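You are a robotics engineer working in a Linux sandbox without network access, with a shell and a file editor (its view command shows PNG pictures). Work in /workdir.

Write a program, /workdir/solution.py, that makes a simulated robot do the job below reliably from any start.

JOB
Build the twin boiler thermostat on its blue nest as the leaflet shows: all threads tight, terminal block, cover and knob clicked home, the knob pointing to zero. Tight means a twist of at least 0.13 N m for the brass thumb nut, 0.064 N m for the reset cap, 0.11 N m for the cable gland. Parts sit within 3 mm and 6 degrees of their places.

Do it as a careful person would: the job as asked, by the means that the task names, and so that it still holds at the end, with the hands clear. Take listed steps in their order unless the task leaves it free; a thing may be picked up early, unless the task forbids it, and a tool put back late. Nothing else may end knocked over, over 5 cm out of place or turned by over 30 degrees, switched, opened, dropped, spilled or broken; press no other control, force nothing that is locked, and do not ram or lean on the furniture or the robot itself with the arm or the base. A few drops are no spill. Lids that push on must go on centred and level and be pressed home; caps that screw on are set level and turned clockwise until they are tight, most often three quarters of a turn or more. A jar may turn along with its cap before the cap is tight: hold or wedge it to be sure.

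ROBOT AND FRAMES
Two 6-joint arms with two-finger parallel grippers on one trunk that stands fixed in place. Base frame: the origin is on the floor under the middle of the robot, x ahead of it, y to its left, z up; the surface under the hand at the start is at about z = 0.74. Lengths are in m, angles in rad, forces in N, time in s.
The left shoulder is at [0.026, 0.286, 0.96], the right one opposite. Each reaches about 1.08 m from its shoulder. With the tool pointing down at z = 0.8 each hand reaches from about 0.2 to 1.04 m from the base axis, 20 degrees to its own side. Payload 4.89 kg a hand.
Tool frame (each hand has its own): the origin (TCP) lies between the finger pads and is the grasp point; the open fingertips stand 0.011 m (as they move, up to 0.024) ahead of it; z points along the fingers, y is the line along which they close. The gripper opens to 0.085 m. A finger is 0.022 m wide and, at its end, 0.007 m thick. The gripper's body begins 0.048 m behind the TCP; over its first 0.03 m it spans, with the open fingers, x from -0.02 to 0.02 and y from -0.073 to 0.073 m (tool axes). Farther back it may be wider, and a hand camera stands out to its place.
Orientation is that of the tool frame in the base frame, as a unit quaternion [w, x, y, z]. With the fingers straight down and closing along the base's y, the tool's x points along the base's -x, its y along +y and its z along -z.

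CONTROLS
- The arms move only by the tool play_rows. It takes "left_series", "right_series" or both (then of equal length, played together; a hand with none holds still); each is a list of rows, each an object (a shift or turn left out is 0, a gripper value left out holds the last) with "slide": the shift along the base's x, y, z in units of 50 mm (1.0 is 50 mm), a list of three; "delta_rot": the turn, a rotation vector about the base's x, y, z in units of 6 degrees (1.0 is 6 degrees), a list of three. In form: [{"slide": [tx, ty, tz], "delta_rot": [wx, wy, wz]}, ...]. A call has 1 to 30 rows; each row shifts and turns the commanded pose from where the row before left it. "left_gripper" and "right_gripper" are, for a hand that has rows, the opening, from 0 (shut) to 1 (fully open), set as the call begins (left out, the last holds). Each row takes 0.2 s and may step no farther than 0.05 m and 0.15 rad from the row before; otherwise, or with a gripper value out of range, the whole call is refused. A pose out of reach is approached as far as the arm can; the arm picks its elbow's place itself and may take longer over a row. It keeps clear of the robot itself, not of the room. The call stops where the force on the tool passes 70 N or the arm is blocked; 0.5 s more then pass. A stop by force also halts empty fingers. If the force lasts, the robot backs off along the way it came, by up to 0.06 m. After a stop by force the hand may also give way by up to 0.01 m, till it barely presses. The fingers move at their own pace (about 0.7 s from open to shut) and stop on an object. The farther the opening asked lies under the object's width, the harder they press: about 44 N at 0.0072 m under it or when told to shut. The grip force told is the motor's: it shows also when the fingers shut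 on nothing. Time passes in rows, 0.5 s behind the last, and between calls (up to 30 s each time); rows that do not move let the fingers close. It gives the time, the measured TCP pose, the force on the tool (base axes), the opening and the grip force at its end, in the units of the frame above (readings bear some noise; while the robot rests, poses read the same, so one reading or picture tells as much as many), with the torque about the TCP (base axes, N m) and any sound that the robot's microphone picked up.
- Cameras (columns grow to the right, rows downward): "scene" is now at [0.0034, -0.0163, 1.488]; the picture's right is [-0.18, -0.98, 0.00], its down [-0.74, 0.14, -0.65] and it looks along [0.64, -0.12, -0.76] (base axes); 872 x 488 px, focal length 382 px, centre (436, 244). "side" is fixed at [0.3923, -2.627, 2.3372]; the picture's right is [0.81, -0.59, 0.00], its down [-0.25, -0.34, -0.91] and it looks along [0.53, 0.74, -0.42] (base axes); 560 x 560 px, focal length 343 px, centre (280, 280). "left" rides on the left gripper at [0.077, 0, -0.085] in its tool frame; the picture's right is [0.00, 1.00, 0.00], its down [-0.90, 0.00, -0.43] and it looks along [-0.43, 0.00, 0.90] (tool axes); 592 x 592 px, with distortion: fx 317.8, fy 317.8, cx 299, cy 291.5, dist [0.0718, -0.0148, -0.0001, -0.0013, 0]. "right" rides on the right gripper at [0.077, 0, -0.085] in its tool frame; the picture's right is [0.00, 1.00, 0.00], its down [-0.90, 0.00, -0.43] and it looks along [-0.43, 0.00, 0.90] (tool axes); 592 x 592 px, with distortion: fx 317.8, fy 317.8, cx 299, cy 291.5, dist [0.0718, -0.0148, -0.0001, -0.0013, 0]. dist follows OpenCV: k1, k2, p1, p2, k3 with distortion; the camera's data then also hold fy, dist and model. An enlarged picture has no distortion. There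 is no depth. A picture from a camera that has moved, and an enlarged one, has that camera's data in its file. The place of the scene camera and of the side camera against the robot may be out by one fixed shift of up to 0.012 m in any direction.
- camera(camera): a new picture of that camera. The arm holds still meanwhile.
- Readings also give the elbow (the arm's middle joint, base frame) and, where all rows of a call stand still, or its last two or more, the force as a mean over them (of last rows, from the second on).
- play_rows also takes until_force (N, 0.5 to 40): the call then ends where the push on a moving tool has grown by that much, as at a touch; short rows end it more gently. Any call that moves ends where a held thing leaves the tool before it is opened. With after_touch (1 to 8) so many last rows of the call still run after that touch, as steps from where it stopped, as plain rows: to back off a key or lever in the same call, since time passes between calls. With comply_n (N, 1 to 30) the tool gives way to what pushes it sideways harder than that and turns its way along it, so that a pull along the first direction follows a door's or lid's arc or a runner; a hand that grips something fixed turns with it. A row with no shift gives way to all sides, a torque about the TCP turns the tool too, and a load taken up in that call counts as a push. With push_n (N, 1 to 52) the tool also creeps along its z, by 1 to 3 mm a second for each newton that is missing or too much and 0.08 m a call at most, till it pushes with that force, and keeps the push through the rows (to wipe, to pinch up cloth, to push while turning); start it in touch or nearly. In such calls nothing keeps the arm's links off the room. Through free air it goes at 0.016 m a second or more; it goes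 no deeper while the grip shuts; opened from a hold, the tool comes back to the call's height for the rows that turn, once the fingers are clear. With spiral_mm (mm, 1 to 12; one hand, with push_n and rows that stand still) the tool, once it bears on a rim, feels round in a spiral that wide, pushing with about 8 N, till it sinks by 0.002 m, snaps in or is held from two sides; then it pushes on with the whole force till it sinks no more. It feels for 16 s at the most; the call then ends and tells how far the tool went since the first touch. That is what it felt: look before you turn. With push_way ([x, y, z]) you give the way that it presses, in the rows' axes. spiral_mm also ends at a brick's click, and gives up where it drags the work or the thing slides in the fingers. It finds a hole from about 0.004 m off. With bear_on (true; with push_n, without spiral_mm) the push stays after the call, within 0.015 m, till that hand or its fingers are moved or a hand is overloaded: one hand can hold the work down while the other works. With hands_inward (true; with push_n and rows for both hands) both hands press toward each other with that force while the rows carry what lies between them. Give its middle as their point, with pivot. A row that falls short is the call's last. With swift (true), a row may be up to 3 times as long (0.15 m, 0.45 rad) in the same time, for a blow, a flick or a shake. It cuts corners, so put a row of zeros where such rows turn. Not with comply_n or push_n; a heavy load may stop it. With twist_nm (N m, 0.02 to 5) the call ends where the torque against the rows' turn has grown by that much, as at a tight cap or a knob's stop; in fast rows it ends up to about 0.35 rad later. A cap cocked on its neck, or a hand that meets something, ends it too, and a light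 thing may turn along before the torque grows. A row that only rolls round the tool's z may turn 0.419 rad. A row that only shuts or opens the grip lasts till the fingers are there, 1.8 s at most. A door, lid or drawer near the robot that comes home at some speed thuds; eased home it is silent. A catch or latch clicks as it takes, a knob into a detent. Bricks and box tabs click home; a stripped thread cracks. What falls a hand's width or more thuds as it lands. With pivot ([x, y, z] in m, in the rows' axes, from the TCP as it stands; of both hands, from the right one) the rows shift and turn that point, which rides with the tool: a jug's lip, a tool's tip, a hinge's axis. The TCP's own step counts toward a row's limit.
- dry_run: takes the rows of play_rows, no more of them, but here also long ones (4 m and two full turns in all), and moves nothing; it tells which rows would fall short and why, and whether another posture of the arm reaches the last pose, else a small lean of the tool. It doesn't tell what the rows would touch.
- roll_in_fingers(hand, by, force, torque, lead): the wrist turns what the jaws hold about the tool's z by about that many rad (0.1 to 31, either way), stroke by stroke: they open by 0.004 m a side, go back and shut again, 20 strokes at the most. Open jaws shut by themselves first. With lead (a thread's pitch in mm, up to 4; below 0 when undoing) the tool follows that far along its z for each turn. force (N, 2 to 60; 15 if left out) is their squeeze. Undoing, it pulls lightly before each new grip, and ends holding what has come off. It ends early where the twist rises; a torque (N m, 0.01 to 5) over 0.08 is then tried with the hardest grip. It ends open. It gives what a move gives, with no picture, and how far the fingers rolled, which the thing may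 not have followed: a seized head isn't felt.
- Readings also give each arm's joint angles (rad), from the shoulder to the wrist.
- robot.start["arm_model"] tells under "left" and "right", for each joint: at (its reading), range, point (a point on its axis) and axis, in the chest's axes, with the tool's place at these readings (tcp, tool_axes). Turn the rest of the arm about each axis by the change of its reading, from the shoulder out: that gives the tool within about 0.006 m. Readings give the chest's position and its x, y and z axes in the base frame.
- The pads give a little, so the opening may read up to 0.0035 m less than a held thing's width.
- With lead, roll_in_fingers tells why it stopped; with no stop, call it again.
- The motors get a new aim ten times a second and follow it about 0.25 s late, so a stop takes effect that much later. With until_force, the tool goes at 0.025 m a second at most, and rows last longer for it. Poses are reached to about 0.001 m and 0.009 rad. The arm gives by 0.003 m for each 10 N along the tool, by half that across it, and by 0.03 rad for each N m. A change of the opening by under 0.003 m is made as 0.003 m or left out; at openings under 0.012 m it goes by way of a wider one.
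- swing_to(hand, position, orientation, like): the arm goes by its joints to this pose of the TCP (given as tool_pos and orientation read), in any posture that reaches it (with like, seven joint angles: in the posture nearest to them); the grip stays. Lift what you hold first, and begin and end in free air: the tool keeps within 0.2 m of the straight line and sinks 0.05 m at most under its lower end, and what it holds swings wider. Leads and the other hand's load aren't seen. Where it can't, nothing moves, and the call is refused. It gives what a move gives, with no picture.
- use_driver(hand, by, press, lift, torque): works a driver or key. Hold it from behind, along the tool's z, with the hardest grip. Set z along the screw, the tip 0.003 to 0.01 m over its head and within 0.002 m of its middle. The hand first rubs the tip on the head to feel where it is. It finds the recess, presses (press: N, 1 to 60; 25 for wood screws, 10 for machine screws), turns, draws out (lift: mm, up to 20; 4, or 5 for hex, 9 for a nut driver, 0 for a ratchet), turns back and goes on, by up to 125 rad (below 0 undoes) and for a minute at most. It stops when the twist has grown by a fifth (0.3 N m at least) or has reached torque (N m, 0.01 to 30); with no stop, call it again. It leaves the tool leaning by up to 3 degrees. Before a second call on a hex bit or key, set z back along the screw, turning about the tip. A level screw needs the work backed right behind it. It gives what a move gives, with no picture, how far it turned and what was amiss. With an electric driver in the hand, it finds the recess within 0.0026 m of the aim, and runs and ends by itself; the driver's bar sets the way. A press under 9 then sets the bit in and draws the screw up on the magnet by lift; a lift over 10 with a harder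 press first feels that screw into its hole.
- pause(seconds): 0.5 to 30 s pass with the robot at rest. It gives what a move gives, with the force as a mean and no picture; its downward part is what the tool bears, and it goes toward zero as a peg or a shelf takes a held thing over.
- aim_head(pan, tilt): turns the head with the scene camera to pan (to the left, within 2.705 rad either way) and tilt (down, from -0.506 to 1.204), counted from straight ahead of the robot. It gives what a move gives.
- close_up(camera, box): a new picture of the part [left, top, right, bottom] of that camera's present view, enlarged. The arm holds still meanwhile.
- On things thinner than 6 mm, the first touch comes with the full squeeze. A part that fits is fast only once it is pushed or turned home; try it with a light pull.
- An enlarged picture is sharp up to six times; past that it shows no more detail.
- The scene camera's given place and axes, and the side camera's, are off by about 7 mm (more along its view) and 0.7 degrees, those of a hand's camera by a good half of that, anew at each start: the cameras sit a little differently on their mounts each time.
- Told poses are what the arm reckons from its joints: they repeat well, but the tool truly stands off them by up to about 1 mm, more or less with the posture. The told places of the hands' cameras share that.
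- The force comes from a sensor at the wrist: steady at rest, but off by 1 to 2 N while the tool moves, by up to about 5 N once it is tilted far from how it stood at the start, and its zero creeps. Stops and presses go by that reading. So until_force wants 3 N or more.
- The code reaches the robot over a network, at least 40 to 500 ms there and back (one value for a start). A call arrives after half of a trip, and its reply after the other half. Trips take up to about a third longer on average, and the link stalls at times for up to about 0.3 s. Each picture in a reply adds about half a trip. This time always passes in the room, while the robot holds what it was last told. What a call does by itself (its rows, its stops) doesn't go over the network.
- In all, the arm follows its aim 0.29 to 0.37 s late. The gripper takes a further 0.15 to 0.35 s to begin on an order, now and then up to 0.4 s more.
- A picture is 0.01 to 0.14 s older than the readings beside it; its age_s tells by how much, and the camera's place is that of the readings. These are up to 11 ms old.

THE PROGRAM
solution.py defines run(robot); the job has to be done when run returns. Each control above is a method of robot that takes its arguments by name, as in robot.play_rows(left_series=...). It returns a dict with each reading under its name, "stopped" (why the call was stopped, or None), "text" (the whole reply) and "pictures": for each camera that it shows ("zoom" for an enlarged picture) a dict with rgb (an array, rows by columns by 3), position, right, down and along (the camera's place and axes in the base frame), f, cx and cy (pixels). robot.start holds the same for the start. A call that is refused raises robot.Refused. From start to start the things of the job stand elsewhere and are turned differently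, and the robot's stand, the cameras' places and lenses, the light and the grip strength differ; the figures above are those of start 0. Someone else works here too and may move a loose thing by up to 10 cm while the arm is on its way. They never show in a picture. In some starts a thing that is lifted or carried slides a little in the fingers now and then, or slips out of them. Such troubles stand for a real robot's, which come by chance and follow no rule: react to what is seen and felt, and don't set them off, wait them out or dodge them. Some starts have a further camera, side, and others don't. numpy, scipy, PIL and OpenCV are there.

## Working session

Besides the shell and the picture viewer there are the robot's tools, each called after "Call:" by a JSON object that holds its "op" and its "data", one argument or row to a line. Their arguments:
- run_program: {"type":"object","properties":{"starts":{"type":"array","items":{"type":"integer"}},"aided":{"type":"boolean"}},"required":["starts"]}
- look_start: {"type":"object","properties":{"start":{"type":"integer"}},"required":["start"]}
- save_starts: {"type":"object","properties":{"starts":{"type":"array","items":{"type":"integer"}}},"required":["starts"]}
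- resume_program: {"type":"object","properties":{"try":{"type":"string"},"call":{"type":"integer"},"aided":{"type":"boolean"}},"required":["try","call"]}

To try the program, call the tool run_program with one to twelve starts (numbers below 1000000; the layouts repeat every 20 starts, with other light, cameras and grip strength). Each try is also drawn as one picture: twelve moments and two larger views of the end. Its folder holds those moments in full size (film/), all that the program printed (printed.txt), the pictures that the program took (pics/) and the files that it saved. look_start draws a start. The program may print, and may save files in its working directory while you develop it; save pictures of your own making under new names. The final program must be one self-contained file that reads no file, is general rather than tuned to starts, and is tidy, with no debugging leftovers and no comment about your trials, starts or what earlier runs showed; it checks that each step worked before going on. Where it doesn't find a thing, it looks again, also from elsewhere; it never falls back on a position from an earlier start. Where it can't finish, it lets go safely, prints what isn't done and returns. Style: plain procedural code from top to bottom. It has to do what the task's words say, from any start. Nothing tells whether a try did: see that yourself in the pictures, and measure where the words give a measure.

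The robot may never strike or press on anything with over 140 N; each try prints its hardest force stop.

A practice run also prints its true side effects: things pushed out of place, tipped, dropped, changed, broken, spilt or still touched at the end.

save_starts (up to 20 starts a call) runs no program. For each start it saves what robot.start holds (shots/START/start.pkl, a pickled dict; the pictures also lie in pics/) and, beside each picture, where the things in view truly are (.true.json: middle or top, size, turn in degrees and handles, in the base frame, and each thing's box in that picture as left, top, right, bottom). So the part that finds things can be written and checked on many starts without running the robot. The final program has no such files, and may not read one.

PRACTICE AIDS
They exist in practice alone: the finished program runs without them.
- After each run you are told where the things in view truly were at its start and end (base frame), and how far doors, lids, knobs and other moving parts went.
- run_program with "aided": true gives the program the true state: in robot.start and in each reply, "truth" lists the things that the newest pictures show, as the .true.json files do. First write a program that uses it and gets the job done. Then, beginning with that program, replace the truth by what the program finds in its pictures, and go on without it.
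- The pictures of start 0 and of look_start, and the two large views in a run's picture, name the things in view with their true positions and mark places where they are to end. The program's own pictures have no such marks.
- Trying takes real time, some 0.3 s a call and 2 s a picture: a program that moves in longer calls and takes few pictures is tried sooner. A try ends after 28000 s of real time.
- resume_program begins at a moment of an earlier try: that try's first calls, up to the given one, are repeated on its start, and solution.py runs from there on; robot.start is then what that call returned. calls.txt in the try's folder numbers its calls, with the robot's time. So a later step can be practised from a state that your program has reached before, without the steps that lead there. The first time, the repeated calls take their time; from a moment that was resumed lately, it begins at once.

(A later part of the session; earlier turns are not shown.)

```bash
cd /workdir; ls; wc -l src/*.py; cat dev/build.sh
```

```text
__pycache__
dev
keep
pics
runs
shots
solution.py
src
start0
view
   225 src/10_geometry.py
    85 src/20_models.py
   104 src/25_kinds.py
   165 src/30_edges.py
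   325 src/40_arm.py
   376 src/50_find.py
    89 src/55_bench.py
   389 src/60_plan.py
   225 src/65_look.py
   391 src/70_handle.py
    78 src/80_job.py
  2452 total
#!/bin/bash
# build.sh [main file] [extra python line]
cd /workdir; cat src/*.py > solution.py
if [ -n "$1" ]; then cat dev/harness.py dev/$1.py >> solution.py; echo "$2" >> solution.py; fi
python3 -m py_compile solution.py
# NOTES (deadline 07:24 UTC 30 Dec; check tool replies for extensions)
Leaflet steps: 1 nest, 2 chassis, 3 2x bulb sensor, 4 2x deck, 5 2x push pin, 6 2x blade, 7 2x spring, 8 terminal block, 9 bridge,
10 2x thumb nut, 11 cover, 12 gland+reset cap+bezel, 13 knob.
Cream holders (bolted, empty, fixed relative to nest): sensor rack, chassis rest, bridge rest, pin holder, spring holder, gland holder.
Parts scattered; cover on its side, sensors lie (tilt 77), gland lies; chassis/bridge often tilted on things; parts may be under rack / between towers. Layout 12: bench turned ~40 deg.
shots/N: start pickles+truth (truth list capped at 16 things in view; 1 mm / 1 deg rounding). dev/topview.py -> view/top*.jpg
Machine: 2 cores, 3 GB, no compiler, no torch.
## Leaflet orientation (seen from robot, nest label at front): narrow tower left(+y), wide tower right. Chassis terminal end over wide tower, deck pins at back row.
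Decks: brass contacts to front, green post at right (both). Terminal: side holes face right/outward. Bridge: brass spindle left, red pin right.
Cover: label front, bezel boss left, reset middle, gland right. Knob pointer -> left (to the '0').
Program runs on this machine (cwd runs/NNN_startS), may import /workdir/dev while developing. close_up ~1 s real. dev/sheet.py RUN cols size ids -> view/s.jpg
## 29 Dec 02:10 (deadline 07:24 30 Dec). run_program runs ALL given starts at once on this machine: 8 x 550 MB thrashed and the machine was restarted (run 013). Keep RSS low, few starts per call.
dev/mockall.sh P seed layouts (kinematic mock), dev/noplan.py (why no plan), dev/world.py. Harness rewritten (wrap()), dev/build.sh none = full dev build, dev/surv.py = survey only.
## 29 Dec 02:30: bezel colour ignored; dev/stock.py DUMP redoes take_stock -> keep/survey/stateL.pkl (10,11,13,14,17,18,19 all 20 parts found); mock ok on all. Next: real runs (build none), starts 40+
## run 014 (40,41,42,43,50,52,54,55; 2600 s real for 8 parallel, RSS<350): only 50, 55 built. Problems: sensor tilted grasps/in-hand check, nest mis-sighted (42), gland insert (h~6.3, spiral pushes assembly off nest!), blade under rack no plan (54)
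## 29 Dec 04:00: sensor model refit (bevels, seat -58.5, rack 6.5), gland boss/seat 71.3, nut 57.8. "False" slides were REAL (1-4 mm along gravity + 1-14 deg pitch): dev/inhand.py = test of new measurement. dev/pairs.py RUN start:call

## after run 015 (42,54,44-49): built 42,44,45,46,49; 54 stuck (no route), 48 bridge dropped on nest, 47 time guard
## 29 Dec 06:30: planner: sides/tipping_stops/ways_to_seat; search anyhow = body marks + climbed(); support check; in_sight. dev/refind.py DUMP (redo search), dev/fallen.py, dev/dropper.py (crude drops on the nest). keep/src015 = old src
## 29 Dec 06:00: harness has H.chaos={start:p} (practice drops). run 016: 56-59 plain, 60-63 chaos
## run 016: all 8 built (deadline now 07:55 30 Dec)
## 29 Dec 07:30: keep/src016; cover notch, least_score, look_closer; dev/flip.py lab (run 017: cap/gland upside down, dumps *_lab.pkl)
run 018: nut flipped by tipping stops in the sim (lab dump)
```

```bash
cd /workdir; cat src/65_look.py
```

```text
# ---------------------------------------------------------------- keeping track of the parts

OUTLOOKS = {0: [(x, 20) for x in (-400, -150, 100, 350)], 90: [(x, -40) for x in (330, 0, -350)],
            180: [(x, 20) for x in (-400, -150, 100, 350)]}


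def new_part(kind):
    """last: where it was, while its pose is unknown. shunned: grasps that failed. touched: when it was last handled."""
    return SimpleNamespace(kind=kind, pose=None, last=None, seated=False, tumbled=False, shunned=[], pushed=np.zeros(3),
                           misses=0, stuck=0, slides=0, jams=0, presses=0, touched=0.0)


def loose_parts():
    return [part for part in cell.parts if part.pose is not None and not part.seated]


def lose(part):
    """Give up on where a part was thought to be."""
    part.last, part.pose = part.pose, None
    part.misses += 1


def refit(kind, pose, views, reach, spread, others=()):
    """As fit_pose, but a round part keeps its roll."""
    new, score = fit_pose(kind.model, pose, views, reach, spread, others)
    return (frame(aligning(pose[:3, 2], new[:3, 2]) @ pose[:3, :3], new[:3, 3]) if kind.round else new), score


def settled(kind, pose, others):
    """The pose set exactly on one of the part's sides if it lies that way on the bench, and whether that is a flat face."""
    model, now = kind.model, pose[2, :3]
    side = nearest_side(kind, pose)
    up = np.append(side[0] * unit(now[:2]), side[2]) if kind.round else side
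    leeway = min(0.1, 1.2 * MM / model.radius) * (1 + 1.5 * (gap_to(model, pose, others) > 2 * MM))
    if apply(pose, model.corners)[:, 2].min() > cell.table + 1.8 * MM or angle(up, now) > leeway:
        return pose, False
    middle = apply(pose, model.middle)
    pose = on_bench(model, pose[:3, :3] @ aligning(up, now), np.append(middle[:2], cell.table))
    return pose, np.abs(side[2] if kind.round else side).max() > 0.9999


def fitted(part, pose, views, reach):
    """How well the pictures bear out that a part lies about like this, and its pose as refined on them."""
    kind, others = part.kind, obstacles(part)
    pose, flat = settled(kind, pose, others)
    height, tilt = 0.0001 if flat or base_of(part) else 0.001, 0.002 if flat else 0.04
    pose, score = refit(kind, pose, views, reach, [0.003, 0.003, height, tilt, tilt, 0.08], others)
    likely = (score > 0.6 or colour_score(kind, pose, views, others) > 0.15) and not known_already(kind, pose, others)
    return score * likely, pose


def nudged(part, views):
    """The pose that suits the pictures best, of those that a part has after it was pushed or has rolled a little."""
    model, middle = part.kind.model, frame(pos=apply(part.pose, part.kind.model.middle))
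    step, views = np.clip(model.radius / 12, MM, 2 * MM), [unexplained(view, obstacles(part)) for view in views]
    poses = [middle @ at(yaw=k * 1.5 * step / model.radius) @ inverse(middle) @ part.pose for k in range(-10, 11)]
    return ranked(model, poses, views, step, square_of_shifts(0.02, step))[0]


def relocate(part, views, reach, least, roam=False):
    """Fit a part to new pictures where it was last seen; with roam, also flipped or a little way off. Tells whether it is there."""
    best, pose = fitted(part, part.pose, views, reach)
    flips = [*part.kind.flips[1:] * (not part.kind.round), *[UPSIDE_DOWN] * (part.tumbled and part.kind.name not in REVERSIBLE)]
    guesses = [flipped(part.kind, part.pose, flip) for flip in flips if flip.any()] if roam else []
    for guess in guesses + ([nudged(part, views)] if roam and best < 0.62 else []):
        score, other = fitted(part, guess, views, reach)
        if score - 0.07 > best:
            best, pose = score - 0.07, other
    if best > least:
        part.pose = pose
    return best > least


def in_sight(part, view):
    """Whether a fair share of a part shows in this picture, past the things around it."""
    shown, whole = (len(sampled_skin(view, part.kind.model, part.pose, others)[0]) for others in (obstacles(part), []))
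    return shown > 0.3 * whole


def outlook(hand, target, distance, heading, slant=32):
    """A viewpoint onto target, with the heading against the nest's x; angles in degrees."""
    heading = np.arctan2(cell.nest[1, 0], cell.nest[0, 0]) + np.radians(heading)
    return good_viewpoint(hand, target, distance, heading, np.radians(slant))


def nearest_hands(place):
    return sorted(SIDE, key=lambda hand: np.linalg.norm(place - arm_base(hand)) - 0.15 * (hand == cell.working))


def bench_pictures():
    """Pictures of the whole bench from three directions, new ones each time, and closer ones of the nest."""
    views, swing, cell.looks = [], (0, 35, -35, 18, -18)[cell.looks % 5], cell.looks + 1
    for hand, (heading, places) in product(SIDE, OUTLOOKS.items()):
        for x, y in places:
            poses = {other: outlook(other, (cell.nest @ at(x + swing, y))[:3, 3], 0.385, heading + swing) for other in SIDE}
            able = [other for other in list(SIDE)[::1 if x < 0 else -1] if poses[other] is not None]
            if able[:1] == [hand] and travel(hand, poses[hand], FULL_GAP):
                views += [hand_picture(hand, column, 206, 158) for column in (158, 434)]
        for model, place in (cell.fixtures['nest'], cell.fixtures['rack']):
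            pose = outlook(hand, apply(place, model.middle), 0.27, heading + swing, 35)
            if pose is not None and travel(hand, pose, FULL_GAP):
                views.append(picture_of(hand, apply(place, model.corners), 0.015))
                break
    return views


def pictures_around(place, radius):
    """Pictures of a part of the bench from three or four directions, new ones each time."""
    views, headings, cell.looks = [], [37 * cell.looks + turned for turned in (0, 90, 180, 270)], cell.looks + 1
    for hand in nearest_hands(place):
        poses = {heading: outlook(hand, place, 0.19 + 0.9 * radius, heading, 32 + 12 * (heading // 90 % 2))
                 for heading in headings if len(views) < 3}
        poses = [(posture(hand, pose[None])[0][0, 5], heading, pose) for heading, pose in poses.items() if pose is not None]
        for _, heading, pose in sorted(poses, key=lambda entry: entry[0]):
            if travel(hand, pose, FULL_GAP):
                views.append(picture_of(hand, [place], 1.1 * radius))
                headings.remove(heading)
    return views


def take_stock(views, low, high, wanted=None):
    """Check the loose parts that these pictures show well, and search a part of the bench for the missing ones."""
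    for part in loose_parts():
        model, others = part.kind.model, obstacles(part)
        near = [view for view in views_of(model, part.pose, views)
                if len(sampled_skin(view, model, part.pose, others)[0]) > 0.2 * min(len(model.skin), 1000)]
        if len(near) > 1 and not relocate(part, near, 3 * MM, 0.33):
            lose(part)
    for part in 2 * cell.parts:
        if part.pose is None and part is not wanted:
            fit = search(part.kind, views, low, high, obstacles())
            if fit:
                part.pose, part.last = fit.pose, None


def likely_poses(part):
    """Where a lost part may well be: in one of its holders, in the seat that is next, or where it was last."""
    name, seat = STEPS[sum(other.seated for other in cell.parts)]
    return [cell.fixtures[holder][1] @ place for holder, place in part.kind.holders] \
        + [cell.nest @ ON_NEST @ seat] * (name == part.kind.name) + [part.last] * (part.last is not None)


def look_closer(part):
    """Make sure of the pose of a part that was found again, with pictures of its own if it lies on other things."""
    kind, others = part.kind, obstacles(part)
    if apply(part.pose, kind.model.corners)[:, 2].min() > cell.table + 0.02:
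        views = pictures_around(apply(part.pose, kind.model.middle), max(kind.model.radius, 0.05))
        fit = judged(kind, part.pose, views, others, 5 * MM)
        part.pose = fit.pose if fit.score and fit.edges > 0.33 else part.pose
    part.pose = settled(kind, part.pose, others)[0]


def look_for(part):
    """Look again for a part, however it lies: around where it was last, then over the whole bench."""
    kind, fits = part.kind, []
    for doubt, radius in zip((0, 0.04, 0.08), (0.13, 0.24, None) if part.last is not None and part.misses < 4 else (None,)):
        if radius:
            middle = apply(inverse(cell.nest) @ part.last, kind.model.middle)[:2]
            views = pictures_around(apply(cell.nest, [*middle, 0.07 if np.all(np.abs(middle) < (0.14, 0.08)) else 0.02]), radius)
            low, high = np.maximum(middle - radius, WHOLE_BENCH[0]), np.minimum(middle + radius, WHOLE_BENCH[1])
        else:
            views, (low, high) = bench_pictures(), WHOLE_BENCH
        take_stock(views, low, high, part)
        for pose in likely_poses(part):
            fit = len(views_of(kind.model, pose, views)) > 1 and judged(kind, pose, views, obstacles(), 4 * MM, np.inf)
            fits += [(fit.score - doubt, fit)] if fit and fit.score and fit.edges > 0.42 else []
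        for anyhow in (False, True):
            if not any(fit.edges > 0.62 for _, fit in fits) or part.tumbled:
                fit = search(kind, views, low, high, obstacles(), anyhow)
                fits += [(fit.score - doubt - 0.05 * anyhow, fit)] if fit else []
        if any(fit.edges > 0.47 or fit.score > 0.75 for _, fit in fits):
            break
    part.pose, part.last = max(fits, key=lambda entry: entry[0])[1].pose if fits else None, None
    if fits:
        look_closer(part)


def sight_nest():
    """Find the nest roughly with the head's camera, then with a hand's. Gives the head's picture, or None."""
    for pan in (None, 0, 0.5, -0.5):
        if pan is not None:
            travel('left', park_pose('left'))
            order('aim_head', pan=pan, tilt=0.85)
            order('camera', camera='scene')
        scene = make_view(cell.reading['pictures']['scene'], 'scene')
        nest = find_nest(scene)
        if nest is None:
            continue
        set_nest(nest)
        for hand, heading in product(nearest_hands(nest[:3, 3]), (90, 45, 135)):
            pose = outlook(hand, nest[:3, 3], 0.45, heading)
            seen = find_nest(hand_picture(hand, 296, 200, 200)) if pose is not None and travel(hand, pose, FULL_GAP) else None
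            if seen is not None and angle(seen[:3, 0], nest[:3, 0]) < 0.3 and np.linalg.norm((seen - nest)[:3, 3]) < 0.08:
                set_nest(seen)
                return scene
    return None


def survey_bench():
    """Find the nest, calibrate the hands' cameras on it, and find the leaflet and the parts. Tells whether that worked."""
    scene, views = sight_nest(), []
    if scene is None:
        return False
    for _ in range(3):
        views += bench_pictures()
        nests, bends, scores = zip(*[calibrate(hand, [view for view in views if view.camera == hand]) for hand in SIDE])
        if min(scores) > 0.35:
            break
    else:
        return False
    mean = (nests[0] + nests[1]) / 2
    set_nest(frame(turn(UP * np.arctan2(mean[1, 0], mean[0, 0])), (*mean[:2, 3], cell.table)))
    for hand, seen, bend in zip(SIDE, nests, bends):
        cell.bend[hand], cell.offset[hand] = bend, cell.nest[:3, 3] - seen[:3, 3]
        cell.drift[hand] = cell.drift[hand] + cell.offset[hand]
        own = [view for view in views if view.camera == hand]
        for view in own:
            view.told = shifted(view.told, cell.offset[hand])
        balance(hand, own)
    cell.walls = [(LEAFLET, find_leaflet([*views, scene])), (BACK_PANEL, cell.nest)]
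    cell.parts = [new_part(kind) for kind in KINDS.values() for name, _ in STEPS if name == kind.name]
    take_stock(views, *WHOLE_BENCH)
    return True
```

```bash
cd /workdir; cat src/20_models.py src/25_kinds.py
```

```text
# ---------------------------------------------------------------- fixtures and parts, in millimetres


def peg(x, y, radius, z0, z1, colour):
    return lathe(x, y, [(radius, z0), (radius, z1 - radius), (radius / 2, z1)], colour)


def bolts(z, *places):
    return [part for x, y in places for part in (rod(x, y, 5, z, z + 0.8, 'steel'), rod(x, y, 3.9, z + 0.8, z + 3.6, 'steel'))]


def wedge(depth, height):
    return stack([[(-212, y, z), (212, y, z), (212, depth - y, z), (-212, depth - y, z)]
                  for y, z in ((0, 0), (0.53 * height, height))], 'paper')


def rest_block(inner, outer):
    return shape(2, box(-inner, inner, -7, 7, 0, 2.5, 'cream'), *bolts(2.5, (8 - inner, 0), (inner - 8, 0)),
                 *[box(a, b, -18, 18, 0, 10, 'cream', 0.8) for a, b in ((-outer, -inner), (inner, outer))])


NEST = shape(2.5, box(-108.1, 108.1, -38.5, 38.5, 0, 8.2, 'blue', 0.8), box(-85.9, -62.1, -25.8, 25.8, 7, 72, 'blue', 0.8),
             box(38.1, 81.8, -25.8, 25.8, 7, 72, 'blue', 0.8), peg(-76, 17, 2.45, 72, 81, 'steel'),
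             peg(50, -18, 2.45, 72, 81, 'steel'), *bolts(8, (-100, -28), (-100, 28), (100, -28), (100, 28)))
RACK = shape(2.5, box(-70, 70, -20.1, 20.1, 60.3, 72, 'cream'), bore(-35, 0, 4.8, 60.3, 72), bore(35, 0, 4.8, 60.3, 72),
             box(-70, -62, -20.1, 20.1, 0, 60.3, 'cream'), box(62, 70, -20.1, 20.1, 0, 60.3, 'cream'),
             box(-84, -70, -9, 9, 0, 2.6, 'steel'), box(70, 84, -9, 9, 0, 2.6, 'steel'), *bolts(2.6, (-78, 0), (78, 0)))
PIN_CUPS = shape(2, box(-18.2, 18.2, -50.2, 50.2, 0, 2.5, 'cream'), *[rod(0, y, 8.85, 2.5, 25, 'cream') for y in (-25, 25)],
                 *[bore(0, y, 2.85, 10, 25) for y in (-25, 25)], *bolts(2.5, (0, -43), (0, 43)))
GLAND_RING = shape(1.5, box(-13.2, 13.2, -26.2, 26.2, 0, 2.3, 'cream'), rod(0, 0, 10.8, 2.3, 10.7, 'cream'),
                   bore(0, 0, 6.1, 2.3, 10.7), *bolts(2.3, (0, -19), (0, 19)))
SPRING_PEGS = shape(2, box(-50.2, 50.2, -14.2, 14.2, 0, 2.8, 'cream'), *[peg(x, 0, 1.8, 2.8, 9.5, 'steel') for x in (-25, 25)],
                    *bolts(2.8, (-42, 0), (42, 0)))
LEAFLET = shape(6, wedge(280, 262))
LEAFLET_FOOT = shape(4, wedge(40, 25), box(-240, 240, -25, 30, -1, 0, 'bench'))
LEAFLET_ROOM = shape(12, box(-230, 290, 200, 300, 0, 130, 'paper'), box(-230, 290, 250, 400, 0, 300, 'paper'))
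BACK_PANEL = shape(12, box(-640, 640, 485, 500, 0, 700, 'cream'))
BENCH_FRONT = -0.21
WHOLE_BENCH = np.array([-0.62, BENCH_FRONT]), np.array([0.62, 0.4])
FIXTURES = {'nest': (NEST, at()), 'rack': (RACK, at(-235, 80)), 'pin cups': (PIN_CUPS, at(-385, -50)),
            'gland ring': (GLAND_RING, at(325, -125)), 'spring pegs': (SPRING_PEGS, at(215, -30)),
            'bridge rest': (rest_block(36, 44), at(10, -125)), 'chassis rest': (rest_block(56, 64), at(-235, -125))}

SWITCHES, POSTS = (-36, 12), (-72, 48)
CHASSIS = shape(
    2, box(-88, 88, -29, 29, 0, 4, 'steel'), bore(-76, 17, 2.7, 0, 4), bore(50, -18, 2.7, 0, 4),
    *[part for x in SWITCHES for part in (rod(x, 0, 9.4, 4, 7, 'steel'), bore(x, 0, 6.2, 6.8, 7))],
    *[rod(x + dx, y, 3.1, 4, 19.5, 'steel') for x in SWITCHES for dx in (-16, 16) for y in (-18, 18)],
    *[peg(x + dx, 18, 1.9, 19.5, 33.8, 'steel') for x in SWITCHES for dx in (-16, 16)],
    *[part for x in POSTS for part in (rod(x, 0, 3.85, 4, 54.2, 'steel'), peg(x, 0, 2.5, 54.2, 66, 'brass'))],
    *[box(x - 0.8, x + 0.8, -15, 15, 4, 5, 'steel') for x in (61.4, 80.6)],
    *[box(x - 5, x + 5, y - 1.2, y + 1.2, 4, 8.5, 'steel') for x in (-64, 64) for y in (-24.8, 24.8)],
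    *[box(x - 1.2, x + 1.2, -8, 8, 4, 8.5, 'steel') for x in (-83.8, 83.8)])
SENSOR = shape(1.5, lathe(0, 0, [(1.5, -0.2), (3.25, 2.1), (3.25, 38.8), (1.15, 42.7), (1.15, 58.6)], 'copper'),
               lathe(0, 0, [(2.4, 58.6), (4, 61.1), (4, 65.5)], 'brass'), lathe(0, 0, [(17, 65.5), (18, 66.5), (18, 72.6), (17, 73.6)], 'steel'),
               lathe(0, 0, [(13.5, 73.6), (12, 73.9)], 'steel'), rod(0, 0, 3.8, 73.9, 75.7, 'steel'), crease=0.75)
DECK = shape(1.5, box(-22, 22, -24, 24, 0, 10, 'cream'), bore(0, 0, 2.9, 0, 10),
             *[part for s in (-1, 1) for part in (bore(16 * s, 18, 2.3, 0, 10), rod(16 * s, 0, 3.5, 10, 18.2, 'cream'),
                                                  box(11 * s - 3, 11 * s + 3, -22, -11, 10, 10.8, 'brass'),
                                                  rod(11 * s, -16.5, 2.5, 10.8, 11.4, 'dark'))],
             peg(-16, 0, 1.93, 18.2, 26, 'steel'), peg(16, 0, 1.93, 18.2, 31, 'green'))
PIN = shape(0.8, lathe(0, 0, [(1.2, 0), (2.45, 1.9), (2.45, 13.1)], 'red'), rod(0, 0, 5.8, 13.1, 20.8, 'red'))
BLADE = shape(1, box(-22, 22, -8.5, 8.5, 0, 1.3, 'copper'), box(-22, 22, -8.5, -7.1, 1.3, 8.2, 'copper'),
              box(-22, 22, 7.1, 8.5, 1.3, 8.2, 'copper'), rod(0, 0, 2.7, 1.3, 2.6, 'steel'),
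              bore(-16, 0, 2.8, 0, 1.3), bore(16, 0, 2.8, 0, 1.3))
SPRING = shape(0.8, rod(0, 0, 4.8, 0, 13.3, 'green'), bore(0, 0, 3.65, 0, 13.3))
TERMINAL = shape(1.2, box(-8, 8, -20, 20, 0, 15.6, 'blue', 1), *[rod(0, y, 3.3, 15.6, 16.2, 'dark') for y in (-15, -5, 5, 15)])
BRIDGE = shape(1.5, box(-70, 70, -15.6, 15.6, 0, 2.2, 'steel'), bore(-60, 0, 2.95, 0, 2.2), bore(60, 0, 2.95, 0, 2.2),
               box(-40, 40, -15.6, -13.6, 2.2, 8.3, 'steel'), box(-40, 40, 13.6, 15.6, 2.2, 8.3, 'steel'),
               rod(-24, 0, 5.85, 2.2, 7.8, 'brass', 6), peg(-24, 0, 2.9, 7.8, 37, 'brass'),
               rod(24, 0, 5.85, 2.2, 7.8, 'steel', 6), peg(24, 0, 2.85, 7.8, 30, 'red'))
NUT = shape(1, lathe(0, 0, [(8.7, 0), (9.9, 2), (9.9, 9), (9.5, 10.5)], 'brass'), bore(0, 0, 2.87, 0, 10.5))
COVER = shape(2.5, box(-88, 88, -29, 29, 69, 71.2, 'grey'), *[box(-87.5, 87.5, y - 1, y + 1, 0, 69, 'grey') for y in (-28, 28)],
              *[box(x - 1, x + 1, -28.5, 28.5, 0, 69, 'grey') for x in (-87, 87)],
              rod(-36, 0, 15, 71.2, 73.6, 'grey'), bore(-36, 0, 4.3, 69, 73.6), rod(12, 0, 6.4, 71.2, 77, 'grey'),
              bore(12, 0, 4, 69, 77), rod(65, 0, 10.8, 71.2, 73.3, 'grey'), bore(65, 0, 5.9, 69, 73.3))
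GLAND = shape(1, lathe(0, 0, [(4.4, 0), (5.4, 1.5), (5.4, 6)], 'white'), rod(0, 0, 12.6, 6, 11, 'white', 6),
              rod(0, 0, 8.9, 11, 14, 'white'), lathe(0, 0, [(11.4, 14), (11.4, 24.3), (8.5, 29.1)], 'white'),
              bore(0, 0, 4.4, 24.3, 29.1))
CAP = shape(1, rod(0, 0, 10.4, 0, 15.4, 'red'))
BEZEL = shape(1.2, rod(0, 0, 22, 0, 7.2, 'steel'), bore(0, 0, 15.5, 0, 7.2))
KNOB = shape(1.2, rod(0, 0, 14.15, 0, 20.9, 'dark'), box(1.9, 15, -1.3, 1.3, 20.7, 21.4, 'white'),
             box(13.5, 15, -1.3, 1.3, 1, 20.7, 'white'))


# ---------------------------------------------------------------- what is known about each kind of part


def tilted(degrees):
    """The direction, in a round part's frame, that points up when it leans by so much."""
    return np.sin(np.radians(degrees)), 0, np.cos(np.radians(degrees))


def pinch(width, x0, x1, z0, z1, aims=(0,), place=np.eye(4), makeshift=False):
    """Two faces that the pads can press on, across the y of place; aims are places along its x.
    A makeshift one only serves to get a part out of an awkward place."""
    x, z = np.meshgrid(np.linspace(x0, x1, int((x1 - x0) / 2) + 1), np.linspace(z0, z1, int(z1 - z0) + 2))
    return SimpleNamespace(width=width, patch=np.column_stack([x.ravel(), 0 * x.ravel(), z.ravel()]), aims=aims, place=place,
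                           makeshift=makeshift)


def flatwise(z0, z1, x0, x1, y0, y1, aims=(0,)):
    """A makeshift pinch on a part's top and bottom faces."""
    return pinch(z1 - z0, x0, x1, y0, y1, aims, frame(turn([-np.pi / 2, 0, 0]), (0, 0, (z0 + z1) / 2 * MM)), True)


def kind_of(name, model, turns, mark, pinches, rests=((0, 0, 1),), lean=0.0, flips=(), stands=((0, 0, 1),), holders=(), body=None):
    """turns: in how many ways it is the same about its z.
    mark: colour, size and places of what gives it away in a picture. body: the same, for when that is hidden.
    rests, lean: how it is likely to lie. flips: turns that look much alike. stands, holders: where it can be put down."""
    marks = [(colour, size * MM, np.array(points) * MM) for colour, size, *points in filter(None, (mark, body))]
    return SimpleNamespace(name=name, model=model, round=turns == ROUND, marks=marks,
                           turns=np.array([at(yaw=2 * np.pi * i / turns) for i in range(turns)]), pinches=pinches, grasps=None,
                           rests=unit(rests), lean=lean, flips=np.radians([(0, 0, 0), *flips]), stands=unit(stands), holders=holders,
                           sides=resting_sides(model))


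ROUND, END_FOR_END = 24, [(0, 0, 180)]
ACROSS, UPRIGHT_OR_SIDE = at(yaw=np.pi / 2), [(0, 0, 1), (1, 0, 0)]
OVER_THE_RIM = [frame(turn([side * np.pi / 2, 0, 0]), (0, 0, 35.6 * MM)) for side in (-1, 1)]
KINDS = {kind.name: kind for kind in (
    kind_of('terminal', TERMINAL, 2, ('blue', 14, (0, 0, 8)),
            [pinch(40, -7, 7, 1, 14.6), pinch(16, -19, 19, 1, 14.6, (0, -14, 14), ACROSS), flatwise(0, 16.2, -4, 4, -18, 18)],
            stands=UPRIGHT_OR_SIDE),
    kind_of('cap', CAP, ROUND, ('red', 16, (0, 0, 8)), [pinch(20.8, 0, 0, 0, 15), flatwise(0, 15.4, -7, 7, -7, 7)], stands=UPRIGHT_OR_SIDE),
    kind_of('blade', BLADE, 2, ('copper', 14, (0, 0, 3)),
            [pinch(17, -22, 22, 0, 8.2, (0, -12, 12)), pinch(44, -8, 8, 0, 8.2, place=ACROSS), flatwise(0, 8.2, -22, 22, -8.5, 8.5)],
            stands=[(0, 0, 1), (0, 1, 0)]),
    kind_of('pin', PIN, ROUND, ('red', 9, (0, 0, 16)),
            [pinch(11.6, 0, 0, 13.1, 20.8), pinch(4.9, 0, 0, 2, 12, makeshift=True), flatwise(0, 20.8, 0, 0, -0.5, 0.5)],
            stands=[tilted(74), tilted(90)], holders=[('pin cups', at(0, y, 11.9)) for y in (-25, 25)]),
    kind_of('spring', SPRING, ROUND, ('green', 8, (0, 0, 7)), [pinch(9.6, 0, 0, 0, 13.3), flatwise(0, 13.3, -3.4, 3.4, -3.4, 3.4)],
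            holders=[('spring pegs', at(x, 0, 2.8)) for x in (-25, 25)]),
    kind_of('nut', NUT, ROUND, ('brass', 14, (0, 0, 5)), [pinch(19.7, 0, 0, 1.5, 10.2), flatwise(0, 10.5, -6.5, 6.5, -6.5, 6.5)],
            stands=UPRIGHT_OR_SIDE),
    kind_of('chassis', CHASSIS, 1, ('brass', 5, (48, 0, 60)),
            [pinch(42.2, -20, -4, 4, 19.5, [-12]), pinch(58, -80, 80, 0, 4, (0, -45, 45), makeshift=True),
             *[pinch(7.7, 0, 0, 25, 54, place=at(x) @ ACROSS, makeshift=True) for x in POSTS],
             *[pinch(22.2, 0, 0, 4, 19.5, place=at(-12, y) @ ACROSS, makeshift=True) for y in (-18, 18)]],
            lean=0.3, flips=END_FOR_END, body=('steel', 30, (-50, 0, 2), (0, 0, 2), (50, 0, 2))),
    kind_of('bridge', BRIDGE, 1, ('red', 6, (24, 0, 19)),
            [pinch(31.2, -40, 40, 0, 8.3, (0, -15, 15, -30, 30)), pinch(31.2, -70, 70, 0, 2.2, (-55, 55, -70, 70), makeshift=True),
             pinch(5.8, 0, 0, 10, 34, place=at(-24) @ ACROSS, makeshift=True), pinch(53.7, 0, 0, 10, 27, place=ACROSS, makeshift=True),
             flatwise(0, 8.3, -40, 40, -15.6, 15.6), flatwise(0, 2.2, -70, 70, -15.6, 15.6, (-58, 58))],
            lean=0.6, flips=END_FOR_END, body=('steel', 20, (-40, 0, 1), (0, 0, 1), (40, 0, 1))),
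    kind_of('cover', COVER, 1, ('grey', 45, (-40, 0, 36), (0, 0, 36), (40, 0, 36)),
            [pinch(58, -88, 88, 0, 71, (0, -30, 30, -55, 55)), *[pinch(71.2, -88, 88, 16, 29, (0, -30, 30), place) for place in OVER_THE_RIM]],
            rests=[(0, 1, 0), (0, -1, 0), (0, 0, 1)], flips=[(0, 0, 180), (180, 0, 0), (0, 180, 0)],
            stands=[(0, 0, 1), (1, 0, 0), (-1, 0, 0), (0, 1, 0), (0, -1, 0)]),
    kind_of('deck', DECK, 1, ('cream', 25, (0, 0, 7)),
            [pinch(48, -22, 22, 0, 10, (0, -10, 10)), pinch(44, -24, 24, 0, 10, (0, -10, 10), ACROSS), flatwise(0, 10, -22, 22, -24, 24)],
            lean=0.4, flips=END_FOR_END, stands=[(0, 0, 1), (0, 1, 0), (0, -1, 0)]),
    kind_of('sensor', SENSOR, ROUND, ('copper', 5, (0, 0, 10), (0, 0, 21), (0, 0, 32)),
            [pinch(36, 0, 0, 66.5, 72.6), pinch(6.5, 0, 0, 18, 39, makeshift=True)],
            rests=[tilted(77)], lean=1.5, stands=[tilted(76.5)], holders=[('rack', at(x, 0, 6.5)) for x in (-35, 35)],
            body=('steel', 25, (0, 0, 70))),
    kind_of('gland', GLAND, ROUND, ('white', 18, (0, 0, 17)), [pinch(22.8, 0, 0, 14, 24.3), flatwise(0, 29.1, -3, 3, -3, 3)],
            rests=[tilted(91)], lean=0.7, flips=[(0, 0, 20), (0, 0, 40)], stands=[tilted(91), (0, 0, 1)],
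            holders=[('gland ring', at(0, 0, 4.7))]),
    kind_of('knob', KNOB, 1, ('dark', 22, (0, 0, 10)),
            [*[pinch(28.3, 0, 0, 0, 20.5, place=at(yaw=yaw)) for yaw in (0, -0.6, 0.6)], flatwise(0, 21.2, -10, 10, -10, 10),
             *[pinch(29, 0, 0, 0, 20.5, place=at(yaw=yaw), makeshift=True) for yaw in (-1.2, 1.2)]],
            stands=[(0, 0, 1), (1, 0, 0), (-1, 0, 0)]),
    kind_of('bezel', BEZEL, ROUND, (None, 10, (0, 0, 4)), [pinch(44, 0, 0, 0, 7.2), flatwise(0, 7.2, -15, 15, -15, 15)],
            body=('steel', 12, (0, 19, 4), (19, 0, 4), (-19, 0, 4))))}
REVERSIBLE = ('spring', 'bezel')

# The leaflet's steps: the kind of part and its seat in the frame of the chassis, which lies on the nest's towers.
ON_NEST = at(0, 0, 72)
STEPS = [('chassis', at()),
         *[('sensor', at(x, 0, -58.5)) for x in SWITCHES],
         *[('deck', at(x, 0, 19.5)) for x in SWITCHES],
         *[('pin', at(x, 0, 17.3)) for x in SWITCHES],
         *[('blade', at(x, 0, 38)) for x in SWITCHES],
         *[('spring', at(x + 16, 0, 39.5)) for x in SWITCHES],
         ('terminal', at(71, 0, 4)),
         ('bridge', at(-12, 0, 54.2)),
         *[('nut', at(x, 0, 57.8)) for x in POSTS],
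         ('cover', at(0, 0, 4)),
         ('gland', at(65, 0, 71.3)),
         ('cap', at(12, 0, 75.2)),
         ('bezel', at(-36, 0, 75.2)),
         ('knob', at(-36, 0, 77.6, np.pi))]

# Threads: turns, pitch (mm) and the twist that counts as tight (N m). Clicks: how high (mm) the part stands before it is pressed.
THREADS = {'nut': (6, 0.8, 0.13), 'gland': (3, 1.2, 0.11), 'cap': (3, 1.0, 0.064)}
CLICKS = {'terminal': 2.6, 'cover': 0.6, 'knob': 2.8}
```

```bash
cd /workdir; cat src/30_edges.py; cat dev/vw.py; ls runs/017_start58/vw runs/018_start58/vw | head -40
```

```text
# ---------------------------------------------------------------- fitting models to the edges in pictures


def make_view(picture, camera):
    told = frame(np.column_stack([picture['right'], picture['down'], picture['along']]), picture['position'])
    return SimpleNamespace(rgb=picture['rgb'], f=picture['f'], centre=np.array([picture['cx'], picture['cy']]) - 0.5,
                           told=told, camera=camera, blockers=[], cache={}, whole=None)


def eye_pose(view):
    return view.told @ MOUNT_ERROR[view.camera]


def pixels(view, local):
    """Pixel places of points given in the camera's frame."""
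    return view.centre + view.f * local[..., :2] / np.maximum(local[..., 2:], 1e-3)


def inside(view, uv, margin=2.0):
    return np.all((uv > margin) & (uv < np.array(view.rgb.shape[1::-1]) - 1 - margin), axis=-1)


def lookup(image, uv):
    return cv2.remap(image, np.ascontiguousarray(uv, np.float32), None, cv2.INTER_LINEAR,
                     borderMode=cv2.BORDER_REPLICATE)


def gradients(rgb, blur):
    """Per pixel, the colour change as a structure tensor (xx - yy, 2 xy, xx + yy), in grey levels per edge."""
    soft, mean = cv2.GaussianBlur(rgb.astype(np.float32), (0, 0), blur), np.full(3, 1 / 3, np.float32)
    gain = float(np.hypot(blur, 1.0) * 2.5 / 8) ** 2 * 110 / (soft @ mean + 30)
    gx, gy = (cv2.Sobel(soft, cv2.CV_32F, i, 1 - i) for i in (1, 0))
    xx, yy, xy = (a * b @ mean * gain for a, b in ((gx, gx), (gy, gy), (gx, gy)))
    return cv2.merge([xx - yy, 2 * xy, xx + yy])


def gradients_at(view, blur, uv):
    """The gradients at these pixel places, worked out on the piece of the picture that holds them."""
    left, top = np.maximum(uv.min(axis=(0, 1)) - 3 * blur - 2, 0).astype(int)
    right, bottom = (uv.max(axis=(0, 1)) + 3 * blur + 4).astype(int)
    return lookup(gradients(view.rgb[top:bottom, left:right], blur), uv - (left, top))


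def screened(view, model, pose, points, others):
    """Which of the model's points are hidden by itself, by the gripper or by the other things."""
    eye, world, result = eye_pose(view)[:3, 3], apply(pose, points), np.zeros(len(points), bool)
    middle = apply(pose, model.middle) - eye
    for other, place in [(model, pose), *view.blockers, *others]:
        centre = place[:3, :3] @ other.middle + place[:3, 3] - eye
        apart = centre - middle * min(max(centre @ middle / (middle @ middle), 0), 1)
        if apart @ apart < (other.radius + model.radius) ** 2 and not result.all():
            back = inverse(place)
            result[~result] = hidden(other, apply(back, world[~result]), apply(back, eye))
    return result


def unblocked(view, model, pose, points, others):
    """Which of the model's points lie in the picture and are hidden by nothing."""
    seen = inside(view, pixels(view, apply(inverse(eye_pose(view)) @ pose, points)))
    seen[seen] = ~screened(view, model, pose, points[seen], others)
    return seen


def facing_edges(model, eye):
    """The edge samples that are an outline or a sharp crease as seen from the eye (in the model's frame)."""
    front = np.einsum('nkj,nj->nk', model.faces, eye - model.points) > 0
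    return np.flatnonzero((front[:, 0] != front[:, 1]) | (model.sharp & front[:, 0]))


def edge_normals(view, local, points, tangents):
    uv = pixels(view, apply(local, points))
    along = (pixels(view, apply(local, points + 0.1 * MM * tangents)) - uv) / (0.1 * MM)
    return uv, unit(along[:, ::-1] * [1, -1]), np.linalg.norm(along, axis=1)


def match_edges(view, model, pose, reach, others=()):
    """For each visible edge sample, the picture's edges that lie within reach across it."""
    local = inverse(eye_pose(view)) @ pose
    chosen = facing_edges(model, inverse(local)[:3, 3])
    full = model.weights[chosen].sum()
    chosen = chosen[unblocked(view, model, pose, model.points[chosen], others)]
    if len(chosen) < 8:
        return None
    points = model.points[chosen]
    uv, normals, stretch = edge_normals(view, local, points, model.tangents[chosen])
    scale = view.f / apply(local, model.middle)[2]
    step = max(reach * scale / 12, 0.4)
    offsets = np.arange(-13, 14) * step
    tensor = gradients_at(view, 0.8 if step < 0.9 else 1.5 if step < 2 else 3.0, uv[:, None] + offsets[None, :, None] * normals[:, None])
    across = tensor[..., 0] * (normals[:, :1] ** 2 - normals[:, 1:] ** 2) + tensor[..., 1] * 2 * normals[:, :1] * normals[:, 1:]
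    profile = np.sqrt(np.maximum(1.8 * across - 0.8 * tensor[..., 2], 0))
    before, middle, after = profile[:, :-2], profile[:, 1:-1], profile[:, 2:]
    peaks = np.where((middle >= before) & (middle > after), middle, 0)
    places = offsets[1:-1] + step * np.clip(0.5 * (after - before) / np.maximum(2 * middle - before - after, 1e-6), -0.5, 0.5)
    best = np.argsort(-peaks, axis=1)[:, :4]
    peaks = np.take_along_axis(peaks, best, axis=1)
    return SimpleNamespace(
        view=view, chosen=chosen, full=full, points=points, normals=normals, scale=scale,
        targets=np.sum(uv * normals, axis=1)[:, None] + np.take_along_axis(places, best, axis=1),
        strength=peaks ** 2 / (peaks ** 2 + 12.0 ** 2) * (0.5 + 0.5 * peaks / (peaks[:, :1] + 1e-6)),
        weights=model.weights[chosen] * np.minimum(stretch / scale, 1))


def across_edges(match, local):
    return np.sum(pixels(match.view, apply(local, match.points)) * match.normals, axis=1)


def assign(match, now, width):
    """Soft assignment of samples to picture edges: the pull on each (m) and how far it is to be trusted."""
    off = (match.targets - now[:, None]) / match.scale
    liking = match.strength * np.exp(-0.5 * (off / max(width, 0.8 / match.scale)) ** 2)
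    total = liking.sum(axis=1)
    return (liking * off).sum(axis=1) / (total + 1e-9), match.weights * total / (total + 0.25), liking.max(axis=1)


def solve(matches, locate, x, spread, width):
    """Gauss-Newton on x, where locate(x, match) is the model's pose in that match's camera and x is about zero +- spread."""
    now = [across_edges(m, locate(x, m)) for m in matches]
    slopes = [np.column_stack([across_edges(m, locate(x + 1e-5 * e, m)) - base for e in np.eye(len(x))]) / (1e-5 * m.scale)
              for m, base in zip(matches, now)]
    change = np.zeros(len(x))
    for share in (1.0, 0.8, 0.65, 0.5, 0.5):
        lhs, rhs = np.diag(1 / spread ** 2), -(x + change) / spread ** 2
        for match, base, slope in zip(matches, now, slopes):
            pull, trust, _ = assign(match, base + slope @ change * match.scale, width * share)
            trust = trust * min(0.25, 40 / match.weights.sum()) / max(0.25 * MM, width * share, 1 / match.scale) ** 2
            lhs += slope.T @ (slope * trust[:, None])
            rhs += slope.T @ (pull * trust)
        change += np.linalg.solve(lhs, rhs)
    return x + change


def edge_score(matches, locate, width=0.4 * MM):
    """The share of the visible edges that the pictures bear out."""
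    found = sum(m.weights @ assign(m, across_edges(m, locate(m)), width)[2] for m in matches)
    return found / max(sum(m.weights.sum() for m in matches), 0.3 * matches[0].full)


def fit_group(things, pivot, views, reach, spread, others=()):
    """The motion that brings rigidly joined things onto the pictures' edges, and how well they then agree.
    spread holds the doubt in their given poses, along and about the pivot's axes."""
    spread, x, tails = np.asarray(spread, float), np.zeros(6), [inverse(pivot) @ pose for _, pose in things]

    def locate(values, match):
        return match.head @ twist(values) @ match.tail

    while True:
        moved, matches = [(model, pivot @ twist(x) @ tail) for (model, _), tail in zip(things, tails)], []
        for view, (i, (model, pose)) in product(views, enumerate(moved)):
            match = match_edges(view, model, pose, reach, [*others, *moved[:i], *moved[i + 1:]])
            if match:
                match.head, match.tail = inverse(eye_pose(view)) @ pivot, tails[i]
                matches.append(match)
        if not matches:
            return np.eye(4), 0.0
        x = solve(matches, locate, x, spread, reach / 2.2)
        if reach < 0.8 * MM:
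            return pivot @ twist(x) @ inverse(pivot), edge_score(matches, lambda m: locate(x, m))
        reach /= 2


def fit_pose(model, pose, views, reach, spread, others=()):
    """A pose refined on the pictures' edges, and how well they bear it out."""
    motion, score = fit_group([(model, pose)], frame(pos=apply(pose, model.middle)), views, reach, spread, others)
    return motion @ pose, score
exec(open('/workdir/dev/env.py').read())
def model_of(n): return KINDS[n].model if n in KINDS else FIXTURES[n][0] if n in FIXTURES else {'leaflet':LEAFLET,'panel':BACK_PANEL,'room':LEAFLET_ROOM}[n]
def loadvw(f):
    d=pickle.load(open(f,'rb')); MOUNT_ERROR.update(d['mount']); CREAM.update(d['cream']); set_nest(d['nest']); cell.table=d['nest'][2,3]
    def dec(x,gap=0):
        if isinstance(x,dict) and x.get('view'):
            v=SimpleNamespace(**x); v.rgb=cv2.imdecode(x['png'],1)[...,::-1].copy(); v.cache={}; v.whole=None; v.blockers=dec(x['blockers'],x['gap'])
            if np.allclose(v.told,CAMERA_MOUNT): v.told=CAMERA_MOUNT
            return v
        if isinstance(x,tuple) and x[0]=='model': return gripper_shape(round(gap),6) if x[1]=='gripper' else model_of(x[1])
        if isinstance(x,list): return [dec(y,gap) for y in x]
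        return x
    out=SimpleNamespace(**{k:dec(v) for k,v in d.items()}); out.name=f.split('_')[-1][:-4]; out.n=int(os.path.basename(f)[:4]); out.f=f
    return out
def files(run,name='*'): return sorted(glob.glob(f'/workdir/runs/{run}*/vw/*_{name}.pkl'))
runs/017_start58/vw:
0055_0001_cap.pkl
0058_0002_cap.pkl
0058_0003_cap.pkl
0061_0004_cap.pkl
0064_0005_group.pkl
0064_0006_group.pkl
0064_0007_group.pkl
0064_0008_group.pkl
0064_0009_trace.pkl
0067_0010_group.pkl
0067_0011_group.pkl
0067_0012_group.pkl
0067_0013_group.pkl
0067_0014_trace.pkl
0072_0015_cap.pkl
0074_0016_cap.pkl
0077_0017_cap.pkl
0077_0018_cap.pkl
0080_0019_cap.pkl
0083_0020_group.pkl
0083_0021_group.pkl
0083_0022_group.pkl
0083_0023_group.pkl
0083_0024_trace.pkl
0086_0025_group.pkl
0086_0026_group.pkl
0086_0027_group.pkl
0086_0028_group.pkl
0086_0029_trace.pkl
0091_0030_cap.pkl
0093_0031_cap.pkl
0096_0032_cap.pkl
0096_0033_cap.pkl
0099_0034_cap.pkl
0102_0035_group.pkl
0102_0036_group.pkl
0102_0037_group.pkl
0102_0038_group.pkl
0102_0039_trace.pkl
```

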